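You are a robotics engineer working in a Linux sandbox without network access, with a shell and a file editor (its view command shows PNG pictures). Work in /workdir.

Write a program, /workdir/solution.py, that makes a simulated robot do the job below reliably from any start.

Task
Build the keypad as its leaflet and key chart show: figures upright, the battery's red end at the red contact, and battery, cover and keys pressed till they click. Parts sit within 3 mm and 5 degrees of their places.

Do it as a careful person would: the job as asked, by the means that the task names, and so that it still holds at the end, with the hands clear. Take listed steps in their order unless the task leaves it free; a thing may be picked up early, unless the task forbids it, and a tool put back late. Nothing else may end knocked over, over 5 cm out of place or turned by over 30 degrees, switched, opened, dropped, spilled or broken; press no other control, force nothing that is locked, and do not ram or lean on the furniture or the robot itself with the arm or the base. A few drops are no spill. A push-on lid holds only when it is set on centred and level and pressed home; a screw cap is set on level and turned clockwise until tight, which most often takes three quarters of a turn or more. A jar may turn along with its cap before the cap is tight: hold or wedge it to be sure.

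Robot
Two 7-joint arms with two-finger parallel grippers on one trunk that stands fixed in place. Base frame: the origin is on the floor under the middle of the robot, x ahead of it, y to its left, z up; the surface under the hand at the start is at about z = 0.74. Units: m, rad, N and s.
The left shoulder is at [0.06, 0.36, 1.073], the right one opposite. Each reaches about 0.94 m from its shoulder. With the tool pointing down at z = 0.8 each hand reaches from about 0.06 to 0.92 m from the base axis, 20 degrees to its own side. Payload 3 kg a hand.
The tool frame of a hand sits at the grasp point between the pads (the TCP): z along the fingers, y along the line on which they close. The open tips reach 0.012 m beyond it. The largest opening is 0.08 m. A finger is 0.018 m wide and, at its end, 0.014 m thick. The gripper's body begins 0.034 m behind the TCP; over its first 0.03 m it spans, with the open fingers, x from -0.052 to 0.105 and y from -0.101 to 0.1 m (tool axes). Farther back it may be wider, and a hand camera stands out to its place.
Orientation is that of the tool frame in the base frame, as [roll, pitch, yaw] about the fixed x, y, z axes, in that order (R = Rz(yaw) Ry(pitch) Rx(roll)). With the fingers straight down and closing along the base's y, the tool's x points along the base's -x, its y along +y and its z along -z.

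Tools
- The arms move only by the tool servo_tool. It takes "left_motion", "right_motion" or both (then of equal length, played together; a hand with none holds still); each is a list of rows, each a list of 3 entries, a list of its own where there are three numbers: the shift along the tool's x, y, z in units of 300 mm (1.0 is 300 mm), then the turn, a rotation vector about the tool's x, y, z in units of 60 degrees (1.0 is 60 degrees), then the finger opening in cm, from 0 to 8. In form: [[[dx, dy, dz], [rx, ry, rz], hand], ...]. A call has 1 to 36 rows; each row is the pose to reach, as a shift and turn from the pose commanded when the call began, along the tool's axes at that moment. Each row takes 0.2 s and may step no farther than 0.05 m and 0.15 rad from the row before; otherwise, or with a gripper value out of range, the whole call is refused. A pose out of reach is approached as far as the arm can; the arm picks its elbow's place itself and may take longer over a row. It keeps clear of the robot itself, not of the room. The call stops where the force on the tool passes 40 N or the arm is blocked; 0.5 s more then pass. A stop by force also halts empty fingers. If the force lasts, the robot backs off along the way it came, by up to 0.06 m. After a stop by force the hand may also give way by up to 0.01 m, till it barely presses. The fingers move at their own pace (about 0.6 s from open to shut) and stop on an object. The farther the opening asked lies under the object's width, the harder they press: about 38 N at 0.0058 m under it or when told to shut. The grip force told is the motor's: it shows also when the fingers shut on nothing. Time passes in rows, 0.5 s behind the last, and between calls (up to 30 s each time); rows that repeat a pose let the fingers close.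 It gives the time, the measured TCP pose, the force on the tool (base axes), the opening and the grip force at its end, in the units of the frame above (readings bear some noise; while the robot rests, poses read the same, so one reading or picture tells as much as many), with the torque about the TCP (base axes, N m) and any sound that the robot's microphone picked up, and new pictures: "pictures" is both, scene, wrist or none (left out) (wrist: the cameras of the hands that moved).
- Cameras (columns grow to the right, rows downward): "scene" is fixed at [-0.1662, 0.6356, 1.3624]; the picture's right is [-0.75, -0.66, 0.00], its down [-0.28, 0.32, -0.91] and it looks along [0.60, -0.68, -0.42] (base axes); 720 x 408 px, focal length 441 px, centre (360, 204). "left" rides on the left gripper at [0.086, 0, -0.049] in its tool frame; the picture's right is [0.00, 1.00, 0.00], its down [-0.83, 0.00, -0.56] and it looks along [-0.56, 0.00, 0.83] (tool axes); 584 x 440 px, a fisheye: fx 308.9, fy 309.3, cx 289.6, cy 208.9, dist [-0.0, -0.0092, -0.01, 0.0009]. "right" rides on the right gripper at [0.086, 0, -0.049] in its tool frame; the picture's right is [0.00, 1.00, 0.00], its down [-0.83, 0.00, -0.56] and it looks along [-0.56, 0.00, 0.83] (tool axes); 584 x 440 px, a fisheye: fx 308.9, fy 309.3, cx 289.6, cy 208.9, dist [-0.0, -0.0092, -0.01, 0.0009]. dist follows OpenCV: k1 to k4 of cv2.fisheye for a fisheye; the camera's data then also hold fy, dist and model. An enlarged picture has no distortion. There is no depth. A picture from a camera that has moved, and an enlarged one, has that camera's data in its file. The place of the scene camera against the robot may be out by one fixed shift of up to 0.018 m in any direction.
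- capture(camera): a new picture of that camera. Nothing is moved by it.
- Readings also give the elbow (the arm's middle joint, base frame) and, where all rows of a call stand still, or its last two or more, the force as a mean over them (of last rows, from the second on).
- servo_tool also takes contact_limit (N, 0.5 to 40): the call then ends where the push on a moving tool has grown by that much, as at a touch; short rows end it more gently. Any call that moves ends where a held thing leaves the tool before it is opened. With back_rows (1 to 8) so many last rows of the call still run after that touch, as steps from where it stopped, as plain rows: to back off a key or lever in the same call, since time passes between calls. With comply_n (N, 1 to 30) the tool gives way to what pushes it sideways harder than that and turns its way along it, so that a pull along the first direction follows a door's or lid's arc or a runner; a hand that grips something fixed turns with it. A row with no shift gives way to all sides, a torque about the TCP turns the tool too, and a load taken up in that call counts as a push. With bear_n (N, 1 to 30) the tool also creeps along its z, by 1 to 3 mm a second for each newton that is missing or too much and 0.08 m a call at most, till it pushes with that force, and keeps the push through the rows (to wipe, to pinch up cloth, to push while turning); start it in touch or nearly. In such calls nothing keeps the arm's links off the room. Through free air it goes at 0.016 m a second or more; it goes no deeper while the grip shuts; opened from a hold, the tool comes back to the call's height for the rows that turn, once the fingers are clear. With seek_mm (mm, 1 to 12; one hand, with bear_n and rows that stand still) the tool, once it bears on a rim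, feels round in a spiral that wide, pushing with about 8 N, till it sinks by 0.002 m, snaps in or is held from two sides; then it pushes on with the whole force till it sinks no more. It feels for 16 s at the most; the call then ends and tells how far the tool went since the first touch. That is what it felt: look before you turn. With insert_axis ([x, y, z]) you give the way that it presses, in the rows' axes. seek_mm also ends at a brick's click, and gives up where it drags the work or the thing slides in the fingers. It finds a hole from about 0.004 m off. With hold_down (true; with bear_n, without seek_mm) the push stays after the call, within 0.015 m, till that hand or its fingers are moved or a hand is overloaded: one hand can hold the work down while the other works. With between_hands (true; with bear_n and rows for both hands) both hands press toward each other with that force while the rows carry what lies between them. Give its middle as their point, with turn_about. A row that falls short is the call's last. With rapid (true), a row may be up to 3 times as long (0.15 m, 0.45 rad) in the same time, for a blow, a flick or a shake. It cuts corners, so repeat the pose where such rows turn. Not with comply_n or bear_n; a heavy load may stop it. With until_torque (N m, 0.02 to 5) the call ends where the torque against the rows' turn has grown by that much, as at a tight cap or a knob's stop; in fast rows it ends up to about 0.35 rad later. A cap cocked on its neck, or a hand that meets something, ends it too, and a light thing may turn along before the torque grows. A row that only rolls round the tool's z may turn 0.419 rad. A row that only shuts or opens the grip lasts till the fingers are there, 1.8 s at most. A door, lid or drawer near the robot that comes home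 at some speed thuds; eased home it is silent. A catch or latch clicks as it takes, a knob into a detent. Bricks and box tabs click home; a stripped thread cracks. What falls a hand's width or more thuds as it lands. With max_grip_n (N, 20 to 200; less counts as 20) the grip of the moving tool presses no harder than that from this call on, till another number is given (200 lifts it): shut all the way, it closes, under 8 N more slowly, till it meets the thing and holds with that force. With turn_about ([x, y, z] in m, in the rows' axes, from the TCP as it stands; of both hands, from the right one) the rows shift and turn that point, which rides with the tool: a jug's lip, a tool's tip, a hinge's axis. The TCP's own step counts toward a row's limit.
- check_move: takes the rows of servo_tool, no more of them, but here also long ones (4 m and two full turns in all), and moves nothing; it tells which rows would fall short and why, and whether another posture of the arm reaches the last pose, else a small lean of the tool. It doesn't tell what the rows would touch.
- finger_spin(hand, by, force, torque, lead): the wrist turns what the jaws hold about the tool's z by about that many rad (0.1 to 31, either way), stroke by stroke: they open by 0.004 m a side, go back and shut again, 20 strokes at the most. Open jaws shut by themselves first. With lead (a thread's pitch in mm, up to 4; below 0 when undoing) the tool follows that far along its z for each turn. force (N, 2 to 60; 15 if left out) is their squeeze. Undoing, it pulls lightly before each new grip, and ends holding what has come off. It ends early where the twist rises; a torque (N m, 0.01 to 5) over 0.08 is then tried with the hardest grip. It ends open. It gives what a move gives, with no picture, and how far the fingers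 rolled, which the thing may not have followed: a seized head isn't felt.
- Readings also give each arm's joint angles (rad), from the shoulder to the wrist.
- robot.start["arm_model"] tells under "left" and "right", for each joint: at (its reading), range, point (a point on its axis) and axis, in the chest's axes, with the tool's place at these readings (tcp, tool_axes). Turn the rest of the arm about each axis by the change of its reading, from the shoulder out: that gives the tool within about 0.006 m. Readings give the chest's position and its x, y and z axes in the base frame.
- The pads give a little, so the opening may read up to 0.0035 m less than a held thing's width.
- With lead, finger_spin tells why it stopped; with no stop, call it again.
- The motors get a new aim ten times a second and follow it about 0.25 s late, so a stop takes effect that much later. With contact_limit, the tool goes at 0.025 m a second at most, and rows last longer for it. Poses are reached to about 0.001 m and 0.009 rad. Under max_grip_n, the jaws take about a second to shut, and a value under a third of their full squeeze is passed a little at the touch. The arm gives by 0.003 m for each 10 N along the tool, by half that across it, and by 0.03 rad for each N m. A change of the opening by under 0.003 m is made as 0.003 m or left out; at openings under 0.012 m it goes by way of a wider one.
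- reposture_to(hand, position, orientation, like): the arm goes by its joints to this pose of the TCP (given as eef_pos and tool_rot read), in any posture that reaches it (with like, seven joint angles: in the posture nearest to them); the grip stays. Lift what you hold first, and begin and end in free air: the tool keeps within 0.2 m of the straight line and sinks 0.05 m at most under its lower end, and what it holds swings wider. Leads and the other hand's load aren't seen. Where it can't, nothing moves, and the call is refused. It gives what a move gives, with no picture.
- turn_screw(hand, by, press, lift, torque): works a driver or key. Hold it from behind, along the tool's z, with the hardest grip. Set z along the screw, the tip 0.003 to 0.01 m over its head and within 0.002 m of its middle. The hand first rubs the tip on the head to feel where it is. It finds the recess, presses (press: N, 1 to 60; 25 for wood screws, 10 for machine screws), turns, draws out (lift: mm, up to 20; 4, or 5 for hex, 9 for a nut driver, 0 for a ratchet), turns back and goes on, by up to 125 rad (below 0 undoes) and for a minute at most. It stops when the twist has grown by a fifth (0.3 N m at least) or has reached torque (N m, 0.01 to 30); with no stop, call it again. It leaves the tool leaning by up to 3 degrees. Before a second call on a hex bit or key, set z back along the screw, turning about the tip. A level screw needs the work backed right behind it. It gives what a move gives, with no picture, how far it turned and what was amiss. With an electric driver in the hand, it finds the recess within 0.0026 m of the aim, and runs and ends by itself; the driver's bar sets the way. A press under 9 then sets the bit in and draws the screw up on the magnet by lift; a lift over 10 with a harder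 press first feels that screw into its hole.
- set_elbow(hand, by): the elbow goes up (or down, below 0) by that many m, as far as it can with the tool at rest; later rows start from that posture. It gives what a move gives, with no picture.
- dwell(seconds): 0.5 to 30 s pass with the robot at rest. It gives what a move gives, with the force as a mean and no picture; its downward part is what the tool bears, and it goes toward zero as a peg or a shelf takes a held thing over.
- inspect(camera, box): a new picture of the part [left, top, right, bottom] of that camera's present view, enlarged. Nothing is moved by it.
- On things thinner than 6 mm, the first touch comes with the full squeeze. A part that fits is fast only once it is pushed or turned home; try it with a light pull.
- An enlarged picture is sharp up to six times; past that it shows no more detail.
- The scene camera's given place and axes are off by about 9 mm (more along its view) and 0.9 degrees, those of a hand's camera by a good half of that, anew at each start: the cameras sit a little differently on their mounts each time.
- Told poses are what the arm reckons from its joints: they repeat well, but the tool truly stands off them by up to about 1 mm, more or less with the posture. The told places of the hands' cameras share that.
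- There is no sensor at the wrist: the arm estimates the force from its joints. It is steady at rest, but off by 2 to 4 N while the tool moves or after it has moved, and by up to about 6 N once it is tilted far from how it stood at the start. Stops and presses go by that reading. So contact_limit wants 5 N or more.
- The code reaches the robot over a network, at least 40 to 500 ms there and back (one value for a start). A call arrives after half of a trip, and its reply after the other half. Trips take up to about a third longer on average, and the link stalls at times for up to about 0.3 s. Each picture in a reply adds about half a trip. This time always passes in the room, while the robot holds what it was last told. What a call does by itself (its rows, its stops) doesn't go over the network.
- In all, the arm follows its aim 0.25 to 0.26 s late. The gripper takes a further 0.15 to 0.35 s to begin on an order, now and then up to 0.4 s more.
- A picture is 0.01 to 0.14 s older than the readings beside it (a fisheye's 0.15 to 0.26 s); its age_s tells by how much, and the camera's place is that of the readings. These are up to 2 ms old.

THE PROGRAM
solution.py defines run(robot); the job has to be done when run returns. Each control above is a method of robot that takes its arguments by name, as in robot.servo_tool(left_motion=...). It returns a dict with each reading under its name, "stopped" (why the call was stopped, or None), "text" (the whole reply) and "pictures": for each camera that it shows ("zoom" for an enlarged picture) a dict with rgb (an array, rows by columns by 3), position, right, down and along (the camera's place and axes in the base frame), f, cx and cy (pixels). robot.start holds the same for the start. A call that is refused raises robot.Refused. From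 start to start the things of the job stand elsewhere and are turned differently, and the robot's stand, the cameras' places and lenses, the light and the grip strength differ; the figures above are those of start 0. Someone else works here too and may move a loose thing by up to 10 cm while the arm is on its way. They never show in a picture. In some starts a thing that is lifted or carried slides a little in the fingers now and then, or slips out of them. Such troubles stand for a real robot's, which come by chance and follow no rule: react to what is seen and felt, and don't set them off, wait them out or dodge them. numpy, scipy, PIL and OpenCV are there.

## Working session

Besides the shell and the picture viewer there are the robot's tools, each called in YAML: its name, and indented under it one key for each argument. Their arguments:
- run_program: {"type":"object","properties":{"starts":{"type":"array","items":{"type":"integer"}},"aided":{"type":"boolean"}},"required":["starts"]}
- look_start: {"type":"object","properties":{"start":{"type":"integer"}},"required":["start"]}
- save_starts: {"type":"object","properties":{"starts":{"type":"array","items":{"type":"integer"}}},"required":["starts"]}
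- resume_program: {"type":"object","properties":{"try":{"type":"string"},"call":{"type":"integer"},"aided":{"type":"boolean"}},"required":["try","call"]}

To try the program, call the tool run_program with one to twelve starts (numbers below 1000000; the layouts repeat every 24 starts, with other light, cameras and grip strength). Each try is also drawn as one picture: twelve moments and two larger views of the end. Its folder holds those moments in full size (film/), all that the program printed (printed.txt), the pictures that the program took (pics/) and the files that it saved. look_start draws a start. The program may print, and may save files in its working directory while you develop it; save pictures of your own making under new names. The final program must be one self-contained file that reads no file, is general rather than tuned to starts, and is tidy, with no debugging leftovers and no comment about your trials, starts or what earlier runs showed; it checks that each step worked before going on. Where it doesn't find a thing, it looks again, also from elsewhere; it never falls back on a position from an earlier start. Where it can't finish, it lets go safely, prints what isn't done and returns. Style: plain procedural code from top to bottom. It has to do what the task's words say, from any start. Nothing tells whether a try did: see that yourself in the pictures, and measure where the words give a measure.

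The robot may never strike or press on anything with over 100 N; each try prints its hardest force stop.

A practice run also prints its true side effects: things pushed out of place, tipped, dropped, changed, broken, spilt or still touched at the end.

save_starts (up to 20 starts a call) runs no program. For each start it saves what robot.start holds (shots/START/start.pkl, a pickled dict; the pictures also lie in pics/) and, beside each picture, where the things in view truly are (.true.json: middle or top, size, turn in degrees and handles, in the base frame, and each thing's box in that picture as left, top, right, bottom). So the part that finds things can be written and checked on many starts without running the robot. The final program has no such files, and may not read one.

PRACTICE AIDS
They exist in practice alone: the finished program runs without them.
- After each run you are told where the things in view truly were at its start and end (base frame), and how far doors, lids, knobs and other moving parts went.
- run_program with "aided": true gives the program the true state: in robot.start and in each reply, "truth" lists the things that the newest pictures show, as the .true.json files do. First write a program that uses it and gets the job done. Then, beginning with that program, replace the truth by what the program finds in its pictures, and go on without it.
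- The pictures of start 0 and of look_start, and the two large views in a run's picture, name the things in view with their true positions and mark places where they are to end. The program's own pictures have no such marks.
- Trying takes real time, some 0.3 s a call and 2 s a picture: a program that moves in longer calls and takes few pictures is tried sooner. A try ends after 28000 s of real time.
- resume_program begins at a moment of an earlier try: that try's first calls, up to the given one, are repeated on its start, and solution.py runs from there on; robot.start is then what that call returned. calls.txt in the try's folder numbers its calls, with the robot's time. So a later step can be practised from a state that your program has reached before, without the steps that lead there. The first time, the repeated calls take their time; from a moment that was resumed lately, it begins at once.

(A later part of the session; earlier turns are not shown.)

run_program:
  starts: [103,112,113,114,115,116,117,118,119,120,121,122]
  aided: true

```text
start 103: the program ran to its end; ended at 984 s after 581 calls; force stops 0; side effects: none; picture: runs/045_start103/film.png
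truly, at the start (base frame, m): circuit board middle [0.816, 0.225, 0.77], turned -90.0 degrees; battery cell middle [0.899, 0.299, 0.756], turned -157.0 degrees; keypad cover middle [0.846, -0.146, 0.76], turned -14.0 degrees; seven key cap middle [0.569, 0.22, 0.756], turned 92.0 degrees; eight key cap middle [0.632, -0.258, 0.756], turned 82.0 degrees; nine key cap middle [0.745, -0.151, 0.756], turned -77.0 degrees; four key cap middle [0.602, 0.031, 0.756], turned -52.0 degrees; five key cap middle [0.628, 0.251, 0.756], turned -132.0 degrees; six key cap middle [0.612, -0.161, 0.756], turned -50.0 degrees; one key cap middle [0.919, 0.149, 0.756], turned -140.0 degrees; two key cap middle [0.66, 0.31, 0.756], turned -21.0 degrees; three key cap middle [0.683, -0.034, 0.756], turned 37.0 degrees; zero key cap middle [0.599, -0.214, 0.756], turned 53.0 degrees; clear key cap middle [0.57, 0.106, 0.756], turned -81.0 degrees; total key cap middle [0.675, 0.133, 0.756], turned 104.0 degrees; peg middle [0.62, -0.32, 0.746], turned 5.0 degrees
truly, at the end (base frame, m): circuit board middle [0.741, 0.054, 0.771], turned -90.0 degrees; battery cell middle [0.752, 0.054, 0.77], turned -90.0 degrees; keypad cover middle [0.74, 0.055, 0.79], turned -90.0 degrees; seven key cap middle [0.764, 0.082, 0.798], turned -89.0 degrees; eight key cap middle [0.764, 0.055, 0.798], turned -90.0 degrees; nine key cap middle [0.764, 0.028, 0.798], turned -90.0 degrees; four key cap middle [0.733, 0.082, 0.798], turned -90.0 degrees; five key cap middle [0.733, 0.055, 0.798], turned -90.0 degrees; six key cap middle [0.733, 0.028, 0.798], turned -90.0 degrees; one key cap middle [0.702, 0.082, 0.798], turned -90.0 degrees; two key cap middle [0.702, 0.055, 0.798], turned -90.0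 degrees; three key cap middle [0.702, 0.028, 0.798], turned -90.0 degrees; zero key cap middle [0.671, 0.082, 0.798], turned -91.0 degrees; clear key cap middle [0.671, 0.055, 0.798], turned -90.0 degrees; total key cap middle [0.671, 0.028, 0.798], turned -89.0 degrees; peg middle [0.62, 0.42, 0.746], turned -6.0 degrees
[ 192    370s]     SLID cover [1.03 0.42 3.22] tilt 1 open 61.2 seen [ 0.69  0.54 -0.43]
[ 196    374s]     SLID cover [ 1.98 -0.32  2.81] tilt 1 open 61.2 seen [0.99 0.11 0.16]
[ 216    416s]  !! the fingers did not shut on 7 sc [] v54
The keypad is built.
built 16 real 977 views 119 {'servo': (460, 705), 'inspe': (119, 144), 'set_e': (2, 1)} swivel 120 cpu 69

start 112: the program ran to its end; ended at 1394 s after 679 calls; force stops 0; side effects: none; picture: runs/045_start112/film.png
truly, at the start (base frame, m): circuit board middle [0.816, 0.325, 0.77], turned -90.0 degrees; battery cell middle [0.749, 0.39, 0.756], turned 137.0 degrees; keypad cover middle [0.815, -0.015, 0.76], turned -90.0 degrees; seven key cap middle [0.633, 0.296, 0.756], turned 14.0 degrees; eight key cap middle [0.624, -0.064, 0.756], turned 177.0 degrees; nine key cap middle [0.581, -0.098, 0.756], turned -5.0 degrees; four key cap middle [0.904, 0.096, 0.756], turned 143.0 degrees; five key cap middle [0.685, 0.341, 0.756], turned -121.0 degrees; six key cap middle [0.692, 0.017, 0.756], turned -28.0 degrees; one key cap middle [0.582, 0.281, 0.756], turned -109.0 degrees; two key cap middle [0.6, 0.425, 0.756], turned 75.0 degrees; three key cap middle [0.579, 0.054, 0.756], turned 122.0 degrees; zero key cap middle [0.805, -0.129, 0.756], turned 74.0 degrees; clear key cap middle [0.748, 0.251, 0.756], turned -11.0 degrees; total key cap middle [0.704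, 0.254, 0.756], turned 132.0 degrees; peg middle [0.62, -0.22, 0.746], turned 5.0 degrees
truly, at the end (base frame, m): circuit board middle [0.742, 0.155, 0.771], turned -90.0 degrees; battery cell middle [0.753, 0.155, 0.77], turned -90.0 degrees; keypad cover middle [0.74, 0.155, 0.79], turned -90.0 degrees; seven key cap middle [0.764, 0.182, 0.798], turned -91.0 degrees; eight key cap middle [0.764, 0.155, 0.798], turned -89.0 degrees; nine key cap middle [0.764, 0.128, 0.798], turned -89.0 degrees; four key cap middle [0.733, 0.182, 0.798], turned -90.0 degrees; five key cap middle [0.733, 0.155, 0.798], turned -90.0 degrees; six key cap middle [0.733, 0.128, 0.798], turned -91.0 degrees; one key cap middle [0.702, 0.182, 0.798], turned -90.0 degrees; two key cap middle [0.703, 0.155, 0.799], turned -90.0 degrees; three key cap middle [0.702, 0.128, 0.798], turned -91.0 degrees; zero key cap middle [0.671, 0.182, 0.798], turned -90.0 degrees; clear key cap middle [0.671, 0.155, 0.798], turned -90.0 degrees; total key cap middle [0.671, 0.128, 0.798], turned -90.0 degrees; blue scrap tray middle [0.63, -0.46, 0.751], turned -90.0 degrees
[ 178    423s]     SLID cover [1.27 0.17 2.22] tilt 1 open 61.1 seen [ 0.94  0.4  -0.33]
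[ 243    539s]     SLID 8 [-0.49  0.24  0.22] tilt 25 open 17.2 seen [-0.09  0.25 -0.01]
[ 356    734s]  !! 6 slipped out of the left hand sc [] v78
[ 396    832s]  !! 6 slipped out of the left hand sc [] v89
[ 552   1139s]   !! 0 slipped out of the right hand sc [] v119
[ 599   1251s]     SLID 0 [-0.42  0.89  2.4 ] tilt 2 open 19.0 seen [0.07 0.2  2.26]
[ 607   1261s]     SLID 0 [-0.2   0.38  2.52] tilt 1 open 19.0 seen [0.54 0.26 1.79]
[ 611   1266s]     SLID 0 [0.32 0.85 2.81] tilt 0 open 19.0 seen [0.46 0.25 1.85]
The keypad is built.
built 16 real 1222 views 149 {'servo': (521, 874), 'inspe': (149, 194), 'set_e': (9, 8)} swivel 112 cpu 88

start 113: the program ran to its end; ended at 927 s after 528 calls; force stops 0; side effects: none; picture: runs/045_start113/film.png
truly, at the start (base frame, m): circuit board middle [0.816, 0.225, 0.77], turned -90.0 degrees; battery cell middle [0.687, 0.29, 0.756], turned 51.0 degrees; keypad cover middle [0.815, -0.115, 0.76], turned -90.0 degrees; seven key cap middle [0.577, 0.183, 0.756], turned 50.0 degrees; eight key cap middle [0.594, -0.249, 0.756], turned 22.0 degrees; nine key cap middle [0.615, 0.069, 0.756], turned 76.0 degrees; four key cap middle [0.613, -0.03, 0.756], turned 160.0 degrees; five key cap middle [0.791, 0.143, 0.756], turned -79.0 degrees; six key cap middle [0.833, -0.211, 0.756], turned -127.0 degrees; one key cap middle [0.855, 0.298, 0.756], turned -4.0 degrees; two key cap middle [0.891, 0.058, 0.756], turned -8.0 degrees; three key cap middle [0.571, -0.077, 0.756], turned 52.0 degrees; zero key cap middle [0.759, -0.232, 0.756], turned 54.0 degrees; clear key cap middle [0.73, 0.138, 0.756], turned -9.0 degrees; total key cap middle [0.818, 0.356, 0.756], turned -98.0 degrees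; peg middle [0.62, -0.32, 0.746], turned 5.0 degrees
truly, at the end (base frame, m): circuit board middle [0.742, 0.054, 0.771], turned -90.0 degrees; battery cell middle [0.753, 0.054, 0.771], turned -90.0 degrees; keypad cover middle [0.74, 0.055, 0.79], turned -90.0 degrees; seven key cap middle [0.764, 0.082, 0.798], turned -90.0 degrees; eight key cap middle [0.764, 0.055, 0.798], turned -89.0 degrees; nine key cap middle [0.764, 0.028, 0.798], turned -90.0 degrees; four key cap middle [0.733, 0.082, 0.798], turned -88.0 degrees; five key cap middle [0.733, 0.055, 0.798], turned -90.0 degrees; six key cap middle [0.733, 0.028, 0.798], turned -90.0 degrees; one key cap middle [0.702, 0.082, 0.798], turned -90.0 degrees; two key cap middle [0.702, 0.055, 0.798], turned -89.0 degrees; three key cap middle [0.702, 0.028, 0.798], turned -90.0 degrees; zero key cap middle [0.671, 0.082, 0.798], turned -90.0 degrees; clear key cap middle [0.671, 0.055, 0.798], turned -90.0 degrees; total key cap middle [0.671, 0.028, 0.798], turned -90.0 degrees; peg middle [0.62, 0.42, 0.746], turned -6.0 degrees
The keypad is built.
built 16 real 913 views 104 {'servo': (417, 661), 'inspe': (104, 127), 'set_e': (7, 7)} swivel 123 cpu 60

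start 114: the program ran to its end; ended at 1146 s after 606 calls; force stops 0; side effects: none; picture: runs/045_start114/film.png
truly, at the start (base frame, m): circuit board middle [0.816, 0.225, 0.77], turned -90.0 degrees; battery cell middle [0.866, 0.1, 0.756], turned -1.0 degrees; keypad cover middle [0.848, -0.157, 0.76], turned 5.0 degrees; seven key cap middle [0.787, 0.138, 0.756], turned 97.0 degrees; eight key cap middle [0.783, -0.039, 0.756], turned -65.0 degrees; nine key cap middle [0.683, -0.023, 0.756], turned 86.0 degrees; four key cap middle [0.709, -0.156, 0.756], turned -22.0 degrees; five key cap middle [0.913, 0.301, 0.756], turned 69.0 degrees; six key cap middle [0.575, -0.084, 0.756], turned -39.0 degrees; one key cap middle [0.599, 0.196, 0.756], turned -84.0 degrees; two key cap middle [0.595, 0.037, 0.756], turned -147.0 degrees; three key cap middle [0.877, 0.056, 0.756], turned 131.0 degrees; zero key cap middle [0.623, -0.052, 0.756], turned 162.0 degrees; clear key cap middle [0.625, 0.091, 0.756], turned 63.0 degrees; total key cap middle [0.704, 0.359, 0.756], turned -129.0 degrees; peg middle [0.62, 0.42, 0.746], turned -6.0 degrees
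truly, at the end (base frame, m): circuit board middle [0.742, 0.054, 0.771], turned -90.0 degrees; keypad cover middle [0.74, 0.055, 0.79], turned -90.0 degrees; seven key cap middle [0.764, 0.082, 0.798], turned -90.0 degrees; eight key cap middle [0.764, 0.055, 0.798], turned -89.0 degrees; nine key cap middle [0.764, 0.028, 0.798], turned -90.0 degrees; four key cap middle [0.733, 0.082, 0.798], turned -90.0 degrees; five key cap middle [0.733, 0.055, 0.798], turned -91.0 degrees; six key cap middle [0.733, 0.028, 0.798], turned -90.0 degrees; one key cap middle [0.702, 0.082, 0.798], turned -89.0 degrees; two key cap middle [0.702, 0.055, 0.798], turned -89.0 degrees; three key cap middle [0.702, 0.028, 0.798], turned -90.0 degrees; zero key cap middle [0.671, 0.082, 0.798], turned -90.0 degrees; clear key cap middle [0.671, 0.055, 0.798], turned -90.0 degrees; total key cap middle [0.671, 0.028, 0.798], turned -90.0 degrees; peg middle [0.62, 0.42, 0.746], turned -6.0 degrees; peg middle [0.62, 0.485, 0.746], turned 8.0 degrees
[ 301    637s]  !! 9 has slid too far in the fingers sc [] v64
The keypad is built.
built 16 real 1092 views 119 {'servo': (481, 814), 'inspe': (119, 145), 'set_e': (6, 5)} swivel 98 cpu 74

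start 115: the program ran to its end; ended at 1085 s after 570 calls; force stops 0; side effects: none; picture: runs/045_start115/film.png
truly, at the start (base frame, m): circuit board middle [0.816, 0.275, 0.77], turned -90.0 degrees; battery cell middle [0.9, 0.209, 0.756], turned 178.0 degrees; keypad cover middle [0.815, -0.065, 0.76], turned -90.0 degrees; seven key cap middle [0.838, 0.409, 0.756], turned 31.0 degrees; eight key cap middle [0.61, 0.248, 0.756], turned 137.0 degrees; nine key cap middle [0.894, 0.081, 0.756], turned -68.0 degrees; four key cap middle [0.572, -0.191, 0.756], turned 39.0 degrees; five key cap middle [0.574, 0.375, 0.756], turned -161.0 degrees; six key cap middle [0.834, -0.141, 0.756], turned -174.0 degrees; one key cap middle [0.695, 0.214, 0.756], turned -14.0 degrees; two key cap middle [0.592, 0.297, 0.756], turned 65.0 degrees; three key cap middle [0.736, -0.149, 0.756], turned -113.0 degrees; zero key cap middle [0.59, -0.129, 0.756], turned -134.0 degrees; clear key cap middle [0.71, 0.266, 0.756], turned -163.0 degrees; total key cap middle [0.607, 0.156, 0.756], turned -16.0 degrees; peg middle [0.62, -0.27, 0.746], turned 5.0 degrees
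truly, at the end (base frame, m): circuit board middle [0.742, 0.104, 0.771], turned -90.0 degrees; battery cell middle [0.753, 0.104, 0.77], turned -91.0 degrees; keypad cover middle [0.74, 0.104, 0.79], turned -90.0 degrees; seven key cap middle [0.764, 0.131, 0.798], turned -90.0 degrees; eight key cap middle [0.764, 0.104, 0.798], turned -90.0 degrees; nine key cap middle [0.764, 0.077, 0.798], turned -90.0 degrees; four key cap middle [0.733, 0.131, 0.798], turned -90.0 degrees; five key cap middle [0.733, 0.104, 0.798], turned -90.0 degrees; six key cap middle [0.733, 0.077, 0.798], turned -90.0 degrees; one key cap middle [0.702, 0.131, 0.798], turned -90.0 degrees; two key cap middle [0.702, 0.104, 0.798], turned -88.0 degrees; three key cap middle [0.702, 0.077, 0.798], turned -90.0 degrees; zero key cap middle [0.671, 0.131, 0.798], turned -90.0 degrees; clear key cap middle [0.671, 0.104, 0.798], turned -90.0 degrees; total key cap middle [0.671, 0.077, 0.798], turned -90.0 degrees; peg middle [0.62, 0.47, 0.746], turned -6.0 degrees
[ 195    443s]     SLID cover [1.46 0.49 2.29] tilt 0 open 61.2 seen [1.44 0.1  1.18]
The keypad is built.
built 16 real 1043 views 108 {'servo': (458, 773), 'inspe': (108, 139), 'set_e': (4, 4)} swivel 107 cpu 68

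start 116: the program ran to its end; ended at 1247 s after 670 calls; force stops 0; side effects: none; picture: runs/045_start116/film.png
truly, at the start (base frame, m): circuit board middle [0.816, 0.025, 0.77], turned -90.0 degrees; battery cell middle [0.865, -0.086, 0.756], turned -115.0 degrees; keypad cover middle [0.793, -0.361, 0.76], turned 0.0 degrees; seven key cap middle [0.752, -0.062, 0.756], turned 110.0 degrees; eight key cap middle [0.635, -0.039, 0.756], turned 68.0 degrees; nine key cap middle [0.693, -0.037, 0.756], turned -175.0 degrees; four key cap middle [0.682, -0.249, 0.756], turned -94.0 degrees; five key cap middle [0.86, 0.098, 0.756], turned 165.0 degrees; six key cap middle [0.845, -0.239, 0.756], turned -22.0 degrees; one key cap middle [0.59, 0.199, 0.749], turned -163.0 degrees; two key cap middle [0.644, -0.227, 0.756], turned 2.0 degrees; three key cap middle [0.623, -0.38, 0.756], turned 74.0 degrees; zero key cap middle [0.66, -0.33, 0.756], turned -87.0 degrees; clear key cap middle [0.596, 0.069, 0.756], turned 63.0 degrees; total key cap middle [0.811, 0.16, 0.756], turned -141.0 degrees; peg middle [0.62, 0.22, 0.746], turned -6.0 degrees
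truly, at the end (base frame, m): circuit board middle [0.742, -0.144, 0.771], turned -90.0 degrees; battery cell middle [0.753, -0.144, 0.77], turned -90.0 degrees; keypad cover middle [0.74, -0.145, 0.79], turned -90.0 degrees; seven key cap middle [0.764, -0.118, 0.798], turned -90.0 degrees; eight key cap middle [0.764, -0.145, 0.798], turned -90.0 degrees; nine key cap middle [0.764, -0.172, 0.798], turned -89.0 degrees; four key cap middle [0.733, -0.118, 0.798], turned -90.0 degrees; five key cap middle [0.734, -0.145, 0.799], turned -91.0 degrees; six key cap middle [0.733, -0.172, 0.798], turned -90.0 degrees; one key cap middle [0.702, -0.118, 0.798], turned -90.0 degrees; two key cap middle [0.702, -0.145, 0.798], turned -90.0 degrees; three key cap middle [0.702, -0.172, 0.798], turned -91.0 degrees; zero key cap middle [0.671, -0.118, 0.798], turned -90.0 degrees; clear key cap middle [0.671, -0.145, 0.798], turned -90.0 degrees; total key cap middle [0.671, -0.172, 0.798], turned -91.0 degrees; peg middle [0.62, -0.52, 0.746], turned 5.0 degrees
[ 439    847s]  !! the left hand did not get where it was sent sc [] v92
[ 474    924s]  !! 1 has slid too far in the fingers sc [] v104
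The keypad is built.
built 16 real 1186 views 140 {'servo': (517, 834), 'inspe': (140, 154), 'set_e': (13, 12)} swivel 64 cpu 122

start 117: the program ran to its end; ended at 1222 s after 750 calls; force stops 1, the hardest at 40 N; side effects: none; picture: runs/045_start117/film.png
truly, at the start (base frame, m): circuit board middle [0.816, 0.175, 0.77], turned -90.0 degrees; battery cell middle [0.816, 0.29, 0.756], turned -41.0 degrees; keypad cover middle [0.815, -0.165, 0.76], turned -90.0 degrees; seven key cap middle [0.877, 0.252, 0.756], turned -153.0 degrees; eight key cap middle [0.62, -0.109, 0.756], turned -39.0 degrees; nine key cap middle [0.615, -0.297, 0.756], turned 85.0 degrees; four key cap middle [0.765, -0.25, 0.756], turned -70.0 degrees; five key cap middle [0.616, 0.042, 0.756], turned -120.0 degrees; six key cap middle [0.655, -0.223, 0.756], turned 175.0 degrees; one key cap middle [0.632, 0.319, 0.756], turned 177.0 degrees; two key cap middle [0.73, -0.077, 0.756], turned -40.0 degrees; three key cap middle [0.615, -0.181, 0.756], turned 41.0 degrees; zero key cap middle [0.576, 0.051, 0.756], turned 139.0 degrees; clear key cap middle [0.611, 0.117, 0.756], turned 130.0 degrees; total key cap middle [0.889, 0.104, 0.756], turned -162.0 degrees; peg middle [0.62, 0.37, 0.746], turned -6.0 degrees
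truly, at the end (base frame, m): circuit board middle [0.742, 0.005, 0.771], turned -90.0 degrees; battery cell middle [0.753, 0.005, 0.77], turned -90.0 degrees; keypad cover middle [0.741, 0.005, 0.79], turned -90.0 degrees; seven key cap middle [0.765, 0.032, 0.798], turned -90.0 degrees; eight key cap middle [0.765, 0.005, 0.798], turned -90.0 degrees; nine key cap middle [0.765, -0.022, 0.798], turned -90.0 degrees; four key cap middle [0.734, 0.032, 0.798], turned -90.0 degrees; five key cap middle [0.734, 0.005, 0.798], turned -90.0 degrees; six key cap middle [0.734, -0.022, 0.798], turned -90.0 degrees; one key cap middle [0.703, 0.032, 0.798], turned -91.0 degrees; two key cap middle [0.703, 0.005, 0.799], turned -89.0 degrees; three key cap middle [0.703, -0.022, 0.798], turned -90.0 degrees; zero key cap middle [0.672, 0.032, 0.798], turned -90.0 degrees; clear key cap middle [0.672, 0.005, 0.798], turned -90.0 degrees; total key cap middle [0.672, -0.022, 0.798], turned -90.0 degrees; peg middle [0.62, 0.435, 0.746], turned 8.0 degrees
ID cover [-30.34   0.2   -0.9 ] tilt 0 open 61.3 seen [ 0.6   0.75 -0.53]
[ 245    457s]     SLID cover [-31.09  -0.48  -0.91] tilt 0 open 61.3 seen [ 0.68  1.31 -0.85]
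[ 263    486s]     SLID cover [-30.62  -0.64   3.7 ] tilt 1 open 61.3 seen [-0.03  0.63 -0.93]
[ 271    494s]     SLID cover [-30.85  -0.4    3.27] tilt 0 open 61.3 seen [ 0.63  0.65 -1.19]
[ 275    498s]     SLID cover [-31.25  -0.72   3.64] tilt 0 open 61.3 seen [ 0.48  0.46 -1.23]
[ 279    504s]     SLID cover [-30.59  -0.03   4.  ] tilt 1 open 61.3 seen [-0.08  0.87 -0.81]
[ 283    508s]     SLID cover [-31.51  -0.33   3.48] tilt 0 open 61.3 seen [-0.4   0.62 -0.82]
[ 287    514s]     SLID cover [-31.36  -0.49   6.84] tilt 3 open 61.0 seen [-0.96  0.68  0.62]
[ 294    521s]     SLID cover [-31.62  -0.64   2.53] tilt 0 open 61.0 seen [-0.62  0.91  0.53]
[ 298    524s]     SLID cover [-32.27  -0.32   4.06] tilt 1 open 61.0 seen [-0.61  0.85  0.93]
[ 305    533s]     SLID cover [-31.62  -0.54   6.15] tilt 2 open 61.0 seen [-1.18  1.14  1.11]
[ 313    541s]     SLID cover [-32.7   -0.24   2.49] tilt 1 open 61.0 seen [-1.37  0.42  1.88]
[ 318    548s]  !! cover does not go onto its seat sc [] v72
The keypad is built.
built 16 real 1231 views 149 {'servo': (596, 898), 'inspe': (149, 169), 'set_e': (5, 5)} swivel 57 cpu 95

start 118: the program ran to its end; ended at 888 s after 548 calls; force stops 0; side effects: none; picture: runs/045_start118/film.png
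truly, at the start (base frame, m): circuit board middle [0.816, 0.225, 0.77], turned -90.0 degrees; battery cell middle [0.638, 0.177, 0.756], turned 152.0 degrees; keypad cover middle [0.815, -0.115, 0.76], turned -90.0 degrees; seven key cap middle [0.879, 0.321, 0.756], turned -5.0 degrees; eight key cap middle [0.639, -0.061, 0.756], turned 23.0 degrees; nine key cap middle [0.572, -0.2, 0.756], turned 160.0 degrees; four key cap middle [0.57, -0.138, 0.756], turned -45.0 degrees; five key cap middle [0.609, 0.294, 0.756], turned -103.0 degrees; six key cap middle [0.813, -0.212, 0.756], turned -176.0 degrees; one key cap middle [0.593, -0.018, 0.756], turned -43.0 degrees; two key cap middle [0.586, 0.05, 0.756], turned 24.0 degrees; three key cap middle [0.762, -0.206, 0.756], turned -31.0 degrees; zero key cap middle [0.598, -0.24, 0.756], turned 110.0 degrees; clear key cap middle [0.632, 0.247, 0.756], turned 135.0 degrees; total key cap middle [0.567, 0.312, 0.756], turned 111.0 degrees; peg middle [0.62, -0.32, 0.746], turned 5.0 degrees
truly, at the end (base frame, m): circuit board middle [0.742, 0.054, 0.771], turned -90.0 degrees; battery cell middle [0.753, 0.054, 0.77], turned -90.0 degrees; keypad cover middle [0.741, 0.055, 0.79], turned -90.0 degrees; seven key cap middle [0.765, 0.082, 0.798], turned -90.0 degrees; eight key cap middle [0.765, 0.055, 0.798], turned -92.0 degrees; nine key cap middle [0.765, 0.028, 0.798], turned -90.0 degrees; four key cap middle [0.734, 0.082, 0.798], turned -93.0 degrees; five key cap middle [0.734, 0.055, 0.798], turned -91.0 degrees; six key cap middle [0.734, 0.028, 0.798], turned -90.0 degrees; one key cap middle [0.703, 0.082, 0.798], turned -90.0 degrees; two key cap middle [0.703, 0.055, 0.798], turned -90.0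 degrees; three key cap middle [0.703, 0.028, 0.798], turned -90.0 degrees; zero key cap middle [0.672, 0.082, 0.798], turned -90.0 degrees; clear key cap middle [0.672, 0.055, 0.798], turned -90.0 degrees; total key cap middle [0.672, 0.028, 0.798], turned -90.0 degrees; peg middle [0.62, 0.42, 0.746], turned -6.0 degrees
[ 349    580s]  !! 6 slipped out of the right hand sc [] v78
The keypad is built.
built 16 real 869 views 117 {'servo': (425, 614), 'inspe': (117, 135), 'set_e': (6, 5)} swivel 57 cpu 69

start 119: the program ran to its end; ended at 898 s after 567 calls; force stops 0; side effects: none; picture: runs/045_start119/film.png
truly, at the start (base frame, m): circuit board middle [0.816, 0.325, 0.77], turned -90.0 degrees; battery cell middle [0.593, 0.398, 0.756], turned 136.0 degrees; keypad cover middle [0.815, -0.015, 0.76], turned -90.0 degrees; seven key cap middle [0.586, 0.47, 0.756], turned 149.0 degrees; eight key cap middle [0.577, -0.022, 0.756], turned 17.0 degrees; nine key cap middle [0.686, 0.239, 0.756], turned -44.0 degrees; four key cap middle [0.623, 0.103, 0.756], turned 5.0 degrees; five key cap middle [0.57, 0.223, 0.756], turned 38.0 degrees; six key cap middle [0.734, 0.079, 0.756], turned -1.0 degrees; one key cap middle [0.583, 0.174, 0.756], turned -40.0 degrees; two key cap middle [0.644, 0.352, 0.756], turned -162.0 degrees; three key cap middle [0.635, 0.066, 0.756], turned 39.0 degrees; zero key cap middle [0.804, -0.119, 0.756], turned -87.0 degrees; clear key cap middle [0.599, 0.265, 0.756], turned 33.0 degrees; total key cap middle [0.606, 0.341, 0.756], turned -172.0 degrees; peg middle [0.62, -0.22, 0.746], turned 5.0 degrees
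truly, at the end (base frame, m): circuit board middle [0.742, 0.155, 0.771], turned -90.0 degrees; battery cell middle [0.753, 0.155, 0.771], turned -90.0 degrees; keypad cover middle [0.74, 0.155, 0.79], turned -90.0 degrees; seven key cap middle [0.764, 0.182, 0.798], turned -90.0 degrees; eight key cap middle [0.764, 0.155, 0.798], turned -91.0 degrees; nine key cap middle [0.764, 0.128, 0.798], turned -90.0 degrees; four key cap middle [0.733, 0.182, 0.798], turned -91.0 degrees; five key cap middle [0.733, 0.155, 0.798], turned -90.0 degrees; six key cap middle [0.733, 0.128, 0.798], turned -91.0 degrees; one key cap middle [0.702, 0.182, 0.798], turned -90.0 degrees; two key cap middle [0.702, 0.155, 0.798], turned -90.0 degrees; three key cap middle [0.702, 0.128, 0.798], turned -90.0 degrees; zero key cap middle [0.671, 0.182, 0.798], turned -89.0 degrees; clear key cap middle [0.671, 0.155, 0.798], turned -90.0 degrees; total key cap middle [0.671, 0.128, 0.798], turned -90.0 degrees; blue scrap tray middle [0.63, -0.46, 0.751], turned -90.0 degrees
[ 312    518s]   !! 6 does not lie as it did sc [0.63, 0.82] v73
The keypad is built.
built 16 real 917 views 120 {'servo': (440, 653), 'inspe': (120, 137), 'set_e': (7, 8)} swivel 38 cpu 66

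start 120: the program ran to its end; ended at 882 s after 556 calls; force stops 0; side effects: none; picture: runs/045_start120/film.png
truly, at the start (base frame, m): circuit board middle [0.816, 0.225, 0.77], turned -90.0 degrees; battery cell middle [0.665, 0.139, 0.756], turned 154.0 degrees; keypad cover middle [0.815, -0.115, 0.76], turned -90.0 degrees; seven key cap middle [0.849, 0.35, 0.756], turned 116.0 degrees; eight key cap middle [0.62, -0.178, 0.756], turned 171.0 degrees; nine key cap middle [0.6, -0.06, 0.756], turned 82.0 degrees; four key cap middle [0.597, 0.061, 0.756], turned 128.0 degrees; five key cap middle [0.688, 0.22, 0.756], turned 128.0 degrees; six key cap middle [0.743, -0.193, 0.756], turned 86.0 degrees; one key cap middle [0.861, 0.062, 0.756], turned -58.0 degrees; two key cap middle [0.757, 0.137, 0.756], turned -140.0 degrees; three key cap middle [0.699, -0.079, 0.756], turned 115.0 degrees; zero key cap middle [0.588, -0.231, 0.756], turned 11.0 degrees; clear key cap middle [0.837, 0.31, 0.756], turned 145.0 degrees; total key cap middle [0.596, 0.205, 0.756], turned -63.0 degrees; peg middle [0.62, 0.42, 0.746], turned -6.0 degrees
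truly, at the end (base frame, m): circuit board middle [0.742, 0.054, 0.771], turned -90.0 degrees; battery cell middle [0.753, 0.054, 0.771], turned -90.0 degrees; keypad cover middle [0.74, 0.055, 0.79], turned -90.0 degrees; seven key cap middle [0.764, 0.082, 0.798], turned -90.0 degrees; eight key cap middle [0.764, 0.055, 0.798], turned -90.0 degrees; nine key cap middle [0.765, 0.028, 0.799], turned -91.0 degrees; four key cap middle [0.733, 0.082, 0.798], turned -90.0 degrees; five key cap middle [0.733, 0.055, 0.798], turned -90.0 degrees; six key cap middle [0.733, 0.028, 0.798], turned -90.0 degrees; one key cap middle [0.702, 0.082, 0.798], turned -90.0 degrees; two key cap middle [0.702, 0.055, 0.798], turned -91.0 degrees; three key cap middle [0.703, 0.027, 0.799], turned -90.0 degrees; zero key cap middle [0.671, 0.082, 0.798], turned -90.0 degrees; clear key cap middle [0.671, 0.055, 0.798], turned -90.0 degrees; total key cap middle [0.671, 0.028, 0.798], turned -91.0 degrees; peg middle [0.62, 0.42, 0.746], turned -6.0 degrees
The keypad is built.
built 16 real 915 views 107 {'servo': (442, 667), 'inspe': (107, 122), 'set_e': (7, 8)} swivel 45 cpu 66

start 121: the program ran to its end; ended at 1046 s after 552 calls; force stops 0; side effects: none; picture: runs/045_start121/film.png
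truly, at the start (base frame, m): circuit board middle [0.866, 0.325, 0.77], turned -90.0 degrees; battery cell middle [0.767, 0.449, 0.756], turned -76.0 degrees; keypad cover middle [0.868, -0.058, 0.76], turned -179.0 degrees; seven key cap middle [0.723, 0.271, 0.756], turned -19.0 degrees; eight key cap middle [0.622, 0.151, 0.756], turned 57.0 degrees; nine key cap middle [0.665, 0.221, 0.756], turned 6.0 degrees; four key cap middle [0.631, -0.107, 0.756], turned -102.0 degrees; five key cap middle [0.673, 0.263, 0.756], turned 75.0 degrees; six key cap middle [0.787, 0.066, 0.756], turned -58.0 degrees; one key cap middle [0.663, 0.156, 0.756], turned -104.0 degrees; two key cap middle [0.623, 0.284, 0.756], turned -117.0 degrees; three key cap middle [0.921, 0.207, 0.756], turned -83.0 degrees; zero key cap middle [0.681, 0.069, 0.756], turned 177.0 degrees; clear key cap middle [0.616, 0.373, 0.756], turned 75.0 degrees; total key cap middle [0.635, 0.497, 0.75], turned -47.0 degrees; peg middle [0.67, -0.22, 0.746], turned 5.0 degrees
truly, at the end (base frame, m): circuit board middle [0.792, 0.154, 0.771], turned -90.0 degrees; battery cell middle [0.803, 0.154, 0.771], turned -90.0 degrees; keypad cover middle [0.79, 0.155, 0.79], turned -90.0 degrees; seven key cap middle [0.814, 0.182, 0.798], turned -90.0 degrees; eight key cap middle [0.814, 0.155, 0.798], turned -89.0 degrees; nine key cap middle [0.815, 0.128, 0.798], turned -90.0 degrees; four key cap middle [0.783, 0.182, 0.798], turned -90.0 degrees; five key cap middle [0.783, 0.155, 0.798], turned -90.0 degrees; six key cap middle [0.784, 0.128, 0.798], turned -89.0 degrees; one key cap middle [0.752, 0.182, 0.798], turned -90.0 degrees; two key cap middle [0.752, 0.155, 0.798], turned -91.0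 degrees; three key cap middle [0.753, 0.128, 0.798], turned -90.0 degrees; zero key cap middle [0.721, 0.182, 0.798], turned -90.0 degrees; clear key cap middle [0.721, 0.155, 0.798], turned -90.0 degrees; total key cap middle [0.722, 0.128, 0.798], turned -91.0 degrees; peg middle [0.67, 0.52, 0.746], turned -6.0 degrees
The keypad is built.
built 16 real 1025 views 111 {'servo': (438, 745), 'inspe': (111, 143), 'set_e': (3, 3)} swivel 71 cpu 76

start 122: the program ran to its end; ended at 1011 s after 569 calls; force stops 0; side effects: none; picture: runs/045_start122/film.png
truly, at the start (base frame, m): circuit board middle [0.816, 0.025, 0.77], turned -90.0 degrees; battery cell middle [0.59, 0.005, 0.756], turned 139.0 degrees; keypad cover middle [0.829, -0.33, 0.76], turned -134.0 degrees; seven key cap middle [0.597, -0.159, 0.756], turned -169.0 degrees; eight key cap middle [0.895, -0.131, 0.756], turned 54.0 degrees; nine key cap middle [0.635, -0.263, 0.756], turned 174.0 degrees; four key cap middle [0.59, -0.2, 0.756], turned -91.0 degrees; five key cap middle [0.648, -0.061, 0.756], turned -57.0 degrees; six key cap middle [0.579, -0.433, 0.756], turned 16.0 degrees; one key cap middle [0.783, -0.048, 0.756], turned 1.0 degrees; two key cap middle [0.636, 0.152, 0.756], turned -85.0 degrees; three key cap middle [0.597, -0.28, 0.756], turned 166.0 degrees; zero key cap middle [0.595, -0.06, 0.756], turned -172.0 degrees; clear key cap middle [0.854, -0.051, 0.756], turned -8.0 degrees; total key cap middle [0.807, 0.165, 0.756], turned -16.0 degrees; peg middle [0.62, 0.22, 0.746], turned -6.0 degrees
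truly, at the end (base frame, m): circuit board middle [0.741, -0.145, 0.771], turned -90.0 degrees; battery cell middle [0.752, -0.145, 0.77], turned -90.0 degrees; keypad cover middle [0.74, -0.145, 0.79], turned -90.0 degrees; seven key cap middle [0.764, -0.118, 0.798], turned -90.0 degrees; eight key cap middle [0.764, -0.145, 0.798], turned -90.0 degrees; nine key cap middle [0.765, -0.172, 0.799], turned -90.0 degrees; four key cap middle [0.733, -0.118, 0.798], turned -92.0 degrees; five key cap middle [0.733, -0.145, 0.798], turned -90.0 degrees; six key cap middle [0.733, -0.172, 0.798], turned -90.0 degrees; one key cap middle [0.702, -0.118, 0.798], turned -90.0 degrees; two key cap middle [0.702, -0.145, 0.798], turned -90.0 degrees; three key cap middle [0.702, -0.172, 0.798], turned -89.0 degrees; zero key cap middle [0.671, -0.118, 0.798], turned -91.0 degrees; clear key cap middle [0.671, -0.145, 0.798], turned -90.0 degrees; total key cap middle [0.671, -0.172, 0.798], turned -90.0 degrees; peg middle [0.62, -0.52, 0.746], turned 5.0 degrees
[ 310    626s]     SLID 9 [-0.4  -2.41 -1.08] tilt 1 open 17.3 seen [-0.03 -1.16 -0.57]
The keypad is built.
built 16 real 980 views 112 {'servo': (449, 696), 'inspe': (112, 136), 'set_e': (8, 9)} swivel 65 cpu 75
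```

```bash
cd /workdir; cat src/p3*.py
```

```text
# ---------------------------------------------------------------------------------------- seeing

# How far a fit may stray from its guess: in x, y and z, and in turn about them.
KNOWN = np.array([20, 20, 1.5, 0.02, 0.02, 0.5])
LOOSE = np.array([20, 20, 8, 0.3, 0.3, 0.5])
SEATED = np.array([0.5, 0.5, 4, 0.01, 0.01, 0.03])
IN_HAND = np.array([0.3, 0.6, 0.5, 0.02, 0.03, 0.02])     # along the tool's axes

# The share of its edges that a fit must find, and the share that ends the search for a better one, lying and in a hand.
SURE = dict(case=0.5, board=0.45, battery=0.35, cover=0.45, key=0.5)
CLEAR = dict(case=0.82, board=0.7, battery=0.7, cover=0.66, key=0.8)
FIRM = dict(board=0.67, battery=0.6, cover=0.85, key=0.58)


def camera(view):
    return view['tool'] @ mount[view['hand']]


def pixels(view, points):
    """Where points given in the camera's frame lie in the picture."""
    return view['f'] * points[..., :2] / np.maximum(points[..., 2:], 1) + view['centre']


def project(view, pose, points):
    """Where points given in the frame of this pose lie in the picture."""
    return pixels(view, carry(inv(camera(view)) @ pose, points))


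def sample(image, places):
    places = places.astype(np.float32)
    return cv2.remap(image, places[..., 0], places[..., 1], cv2.INTER_LINEAR, borderMode=cv2.BORDER_REPLICATE)


def zoom(hand, points):
    """An enlarged picture of these points from the hand's camera."""
    lens = link['lens'][hand]
    seen = carry(inv(tool(hand) @ mount[hand]), points)
    places = lens['f'] * np.arctan2(norm(seen[:, :2], axis=1), seen[:, 2])[:, None] * unit(seen[:, :2])
    size = np.array(lens['rgb'].shape[1::-1]) - 1
    places = np.clip(places + (lens['cx'], lens['cy']), 0, size)
    half = np.clip(np.ptp(places, axis=0).max(), 90, size.min() - 10) / 2
    middle = np.clip((places.min(axis=0) + places.max(axis=0)) / 2, half, size - half)
    picture = call('inspect', camera=hand, box=[int(v) for v in (*middle - half, *middle + half)])['pictures']['zoom']
    return dict(hand=hand, tool=tool(hand), opening=opening(hand), rgb=picture['rgb'], f=picture['f'], blurred={},
                centre=np.array([picture['cx'], picture['cy']]) - 0.5,
                hands=[(tool(h), hand_boxes(opening(h))[:-4 if h == hand else None]) for h in HANDS])


def blurred(view, level):
    if level not in view['blurred']:
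        view['blurred'][level] = cv2.GaussianBlur(np.sqrt(view['rgb'] / np.float32(255)), (0, 0), 0.8 * 2 ** level)
    return view['blurred'][level]


def solids(things):
    """Pairs of a pose and its boxes, as arrays with a row for each box."""
    return (np.concatenate([np.tile(inv(pose), (len(boxes), 1, 1)) for pose, boxes in things]),
            np.concatenate([boxes for _, boxes in things]))


def blocked(points, eye, screens):
    """For each box and point, whether the box hides the point from the eye."""
    frames, boxes = screens
    start = points @ frames[:, :3, :3].transpose(0, 2, 1) + frames[:, None, :3, 3]
    way = (frames[:, :3, :3] @ eye + frames[:, :3, 3])[:, None] - start + 1e-9
    first, second = (boxes[:, None, ::2] - start) / way, (boxes[:, None, 1::2] - start) / way
    enter, leave = np.minimum(first, second).max(axis=2), np.maximum(first, second).min(axis=2)
    return (leave > np.maximum(enter, 0)) & (enter < 1)


def screens_for(view, points, names):
    """The boxes of the hands and of the other parts that stand between the camera and these points."""
    others = [(pose, SHAPES[kind(name)]['cores'] + (name in KEYS) * np.array([-1, 1] * 3))
              for name, pose in lying().items() if name not in names]
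    frames, boxes = solids(view['hands'] + others)
    matter = blocked(points, camera(view)[:3, 3], (frames, boxes)).any(axis=1)
    return frames[matter], boxes[matter]


def trace(view, form, pose, reach, screens=None):
    """Seeks the shape's visible edges in the picture, up to reach from where this pose puts them.

    Gives the edge points, for each the normal of the plane through the camera in which it was found, and its weight.
    """
    lens = camera(view)
    edges, eye = form['edges'], carry(inv(pose), lens[:3, 3])
    toward = unit(eye - edges[:, :3])
    a, b = (toward * edges[:, 6:9]).sum(axis=1), (toward * edges[:, 9:12]).sum(axis=1)
    shows = (a * b < 0) | (np.minimum(a, b) > 0.15) & (edges[:, 13] > 0)
    edges, a, b = edges[shows], a[shows, None], b[shows, None]
    outward = np.where(a * b < 0, abs(b) * edges[:, 6:9] + abs(a) * edges[:, 9:12], edges[:, 6:9] + edges[:, 9:12])
    points = edges[:, :3] + edges[:, 12:13] * unit(outward)
    relative = inv(lens) @ pose
    seen = carry(relative, points)
    places = pixels(view, seen)
    shows = (seen[:, 2] > 20) & (places.min(axis=1) > 4) & (places < np.array(view['rgb'].shape[1::-1]) - 5).all(axis=1)
    shows &= ~blocked(points, eye, (np.eye(4)[None], form['cores'])).any(axis=0)
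    if screens is not None:
        shows &= ~blocked(carry(pose, points), lens[:3, 3], screens).any(axis=0)
    if not shows.any():
        return np.zeros((0, 3)), np.zeros((0, 3)), np.zeros(0)
    points, seen, places = points[shows], seen[shows], places[shows]
    along = unit(pixels(view, seen + 0.1 * edges[shows, 3:6] @ relative[:3, :3].T) - places)
    across = along[:, ::-1] * (1, -1)
    pitch = max(0.4, reach * view['f'] / np.median(seen[:, 2]) / 8)
    steps = np.arange(-10, 11)
    line = places[:, None] + pitch * steps[:, None] * across[:, None]
    image = blurred(view, int(np.clip(np.log2(pitch) + 0.5, 0, 3)))
    profile = sum(sample(image, line + k * max(1.5, pitch) * along[:, None]) for k in (-1, 0, 1)) / 3
    slope = norm(profile[:, 2:] - profile[:, :-2], axis=2) / min(1, pitch)
    peaks = slope[:, 1:-1] * (slope[:, 1:-1] >= np.maximum(slope[:, :-2], slope[:, 2:]))
    best = (peaks * np.exp(-(steps[2:-2] / 8) ** 2)).argmax(axis=1)
    before, top, after = (slope[np.arange(len(best)), best + k] for k in range(3))
    fine = np.clip(0.5 * (before - after) / np.minimum(before - 2 * top + after, -1e-9), -0.5, 0.5)
    found = places + (pitch * (steps[best + 2] + fine))[:, None] * across
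    planes = unit(np.c_[across, -((found - view['centre']) * across).sum(axis=1) / view['f']])
    return points, planes, np.clip(peaks[np.arange(len(best)), best] / 0.045 - 0.15, 0, 1)


def pulls(view, pose, traced):
    """How far each traced point is off, and how that changes with a step of the part and of the camera."""
    points, planes, weights = traced
    lens = camera(view)
    seen, normals = carry(inv(lens) @ pose, points), planes @ lens[:3, :3].T
    by_part = np.c_[normals, np.cross(points @ pose[:3, :3].T, normals)]
    return (seen * planes).sum(axis=1), weights, by_part, -np.c_[planes, np.cross(seen, planes)]


def correction(errors, weights, slopes, scale, stiffness, strayed):
    """One robust least-squares step, held back toward the first guess."""
    weighted = slopes.T * weights / (1 + (errors / scale) ** 2) / (2 * scale) ** 2
    return -np.linalg.solve(weighted @ slopes + stiffness, weighted @ errors + stiffness @ strayed)


def fit(views, form, guess, pose, reaches, stiffness, screens):
    """Draws the pose onto the edges in the views. Gives it with the share of its edges that were found there."""
    grain = max(0.22, 0.6 * min(norm(camera(view)[:3, 3] - guess[:3, 3]) / view['f'] for view in views))
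    for reach in reaches:
        traced = [trace(view, form, pose, reach * grain, screen) for view, screen in zip(views, screens)]
        for share in (0.5, 0.25, 0.2):
            rows = [pulls(view, pose, edges) for view, edges in zip(views, traced)]
            errors, weights, slopes, _ = (np.concatenate(column) for column in zip(*rows))
            step = correction(errors, weights, slopes, share * reach * grain, stiffness, offset(guess, pose))
            pose, errors = nudged(pose, step), errors + slopes @ step
    return pose, (weights * np.exp(-(errors / (grain * max(1, reach / 4))) ** 2)).sum() / max(len(errors), 20)


def best_fit(views, form, guesses, slack, names, axes=np.eye(4), reach=20):
    """The best pose of a shape, which stands for the named parts, from several guesses. The slack is along the axes."""
    frame = np.kron(np.eye(2), axes[:3, :3])
    stiffness = frame @ np.diag(slack ** -2.0) @ frame.T
    around = carry(guesses[0], np.vstack([form['skin'][::3], 1.5 * form['skin'][::3]]))
    screens = [screens_for(view, around, names) for view in views]
    reaches = reach, reach * 0.6, min(reach, 7)
    rough = [(*fit(views, form, guess, guess, reaches, stiffness, screens), guess) for guess in guesses]
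    rough.sort(key=lambda result: -result[1])
    fine = [fit(views, form, guess, pose, (5, 4, 3, 3), stiffness, screens) for pose, _, guess in rough[:4]]
    return max(fine, key=lambda result: result[1])


def scattered(pose, spread, yaws=(0,), rings=1):
    """Guesses around a pose, the pose itself first."""
    steps = spread * np.array(sorted(range(-rings, rings + 1), key=abs))
    return [nudged(pose, np.array([x, y, 0, 0, 0, yaw])) for yaw, x, y in product(yaws, steps, steps)]


def with_riders(name):
    """The shape of a part together with the small parts that are home on it, and the names of them all."""
    riders = [rider for rider in built if rider not in BIG and SEATS[rider][0] == name]
    form = dict(SHAPES[kind(name)])
    for rider in riders:
        place, other = SEATS[rider][1][:3, 3], SHAPES[kind(rider)]
        form['edges'] = np.vstack([form['edges'], other['edges'][::2] + np.r_[place, np.zeros(11)]])
        form['cores'] = np.vstack([form['cores'], other['cores'] + np.repeat(place, 2)])
    return form, [name] + riders


def outline(name, margin=6):
    return carry(lying()[name], corners(SHAPES[kind(name)]['bounds'], margin))


def measure(view, name, slack, guesses=None):
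    """Fits a lying part anew, seeking more widely if it is not clearly at the guesses. Tells whether it was there."""
    (form, names), fits = with_riders(name), []
    for starts, reach in ((guesses or [where[name]], 7), (guesses or scattered(where[name], 3), 18)):
        if not fits or fits[0][1] < CLEAR[kind(name)]:
            fits.append(best_fit([view], form, starts, slack, names, reach=reach))
    pose, score = max(fits, key=lambda result: result[1])
    if score > SURE[kind(name)]:
        note_pose(name, pose)
    return score > SURE[kind(name)]


def viewpoints(hands, target, distance, yaw, lean, names):
    """Hands and poses from which their cameras see the target (a point or many), the nearest to what is asked first."""
    things = bodies({name: pose for name, pose in lying().items() if name not in names}, 'cores')
    screens = solids(things + [(tool(hand), hand_boxes(opening(hand))) for hand in held] + [bench['mat']])
    points, options = target if target.ndim > 1 else target + corners((-9, 9, -9, 9, 2, 8)), []
    target, sight = np.atleast_2d(target).mean(axis=0), distance * unit(np.array([0, -0.15, 1]))
    for hand in hands:
        wanted = yaw_of(hand, tool(hand))[0] if yaw is None else yaw
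        change = 0.4 * (tool(hand)[0, 3] < tool(OTHER[hand])[0, 3])
        for swing, tip, back in product(np.arange(-12, 12) * PI / 12, (0, 0.2, -0.2, 0.4, -0.4), (1, 1.2, 1.45)):
            attitude = turn(z=wanted + swing) @ turn(y=-lean - tip) @ DOWN
            pose = shift(*target - carry(attitude @ mount[hand], back * sight)) @ attitude
            cost = abs(swing) * (0.3 if yaw is None else 1) + 1.5 * (abs(tip) + back) + 2 * strain(hand, pose) + change
            if cost < np.inf and names:
                cost += 4 * blocked(points, (pose @ mount[hand])[:3, 3], screens).any(axis=0).mean()
            options.append((cost, hand, pose))
    return [(hand, pose) for cost, hand, pose in sorted(options, key=lambda option: option[0]) if cost < np.inf]


def look_from(hands, target, distance, yaw=None, lean=0, names=()):
    """Takes one of the hands to a viewpoint onto the named parts, with the other out of the way. Tells which hand."""
    heights = np.maximum(relief(20, lying()), bench['level'] + TALLEST)
    for hand, pose in viewpoints(hands, target, distance, yaw, lean, names):
        if headroom(pose, hand_skin(80), heights) > 10 and not (OTHER[hand] in held and crowding(hand, [pose])):
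            if OTHER[hand] not in held:
                park(OTHER[hand])
            travel(hand, pose, 50)
            return hand
    raise Trouble('no place to look from')


def variation():
    """A yaw to add to the viewpoints, so that each search sees the bench a little differently from the last."""
    return 0.35 * (link['surveys'] % 3 - 1)


def calibrate(hand, name):
    """Finds how the hand's camera really sits, from views all round a part and from the fingers in them."""
    form, first, views, traced = SHAPES[name], mount[hand], [], []
    fingers = corners((-9, 9, -45, 45, -5, 12))
    for yaw, lean, width in ((0, 0.2, 80), (0.8, -0.3, 30), (0, -0.35, 55), (-0.9, 0.15, 80), (-2, -0.1, 20)):
        jaws[hand] = width
        look_from([hand], where[name][:3, 3], 215, SIDE[hand] * (yaw + variation()), lean)
        view = zoom(hand, np.vstack([outline(name, 0), carry(tool(hand), fingers)]))
        guesses = scattered(where[name], 5, (0,) if views else (0, PI), 2)
        pose, score = best_fit([view], form, guesses, LOOSE * (1, 1, 1, 0.1, 0.1, 1), [name], reach=16)
        if score < SURE[name]:
            raise Trouble(f'the {name} is not where it was seen')
        where[name] = where[name] if views else pose
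        views.append(view)
        traced.append(trace(view, form, pose, 1, screens_for(view, carry(pose, form['skin']), [name])))
        for scale in (8, 4, 2, 1, 0.5, 0.3):
            adjust_mount(hand, name, first, views, traced, [], scale)
    for reach in (2.5, 1.5, 1, 0.8):
        tips = [trace(view, finger_shape(view['opening']), view['tool'], reach) for view in views]
        for _ in range(3):
            misfit = adjust_mount(hand, name, first, views, traced, tips, reach / 3)
    if misfit > 1 + link['troubles']:
        mount[hand] = first
        raise Trouble(f'the views of the {name} do not agree')
    link['calibrated'].append(hand)


def adjust_mount(hand, name, first, views, traced, tips, scale):
    """One joint step for the camera's mount and the part's pose. Gives the misfit of the worst view."""
    rows = [pulls(view, where[name], edges) for view, edges in zip(views, traced)]
    for view, edges in zip(views, tips):
        errors, weights, by_part, by_camera = pulls(view, view['tool'], edges)
        rows.append((errors, 4 * weights, 0 * by_part, by_camera))
    errors, weights, by_part, by_camera = (np.concatenate(column) for column in zip(*rows))
    strayed = np.r_[np.zeros(6), offset(np.eye(4), inv(first) @ mount[hand])]
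    stiffness = np.diag(np.array([50, 50, 50, 1, 1, 1, 2, 2, 2, 0.01, 0.01, 0.01]) ** -2.0)
    step = correction(errors, weights, np.c_[by_part, by_camera], scale, stiffness, strayed)
    where[name] = nudged(where[name], step[:6])
    mount[hand] = mount[hand] @ nudged(np.eye(4), step[6:])
    return max(np.median(abs(row[0])) for row in rows[:len(views)])
```

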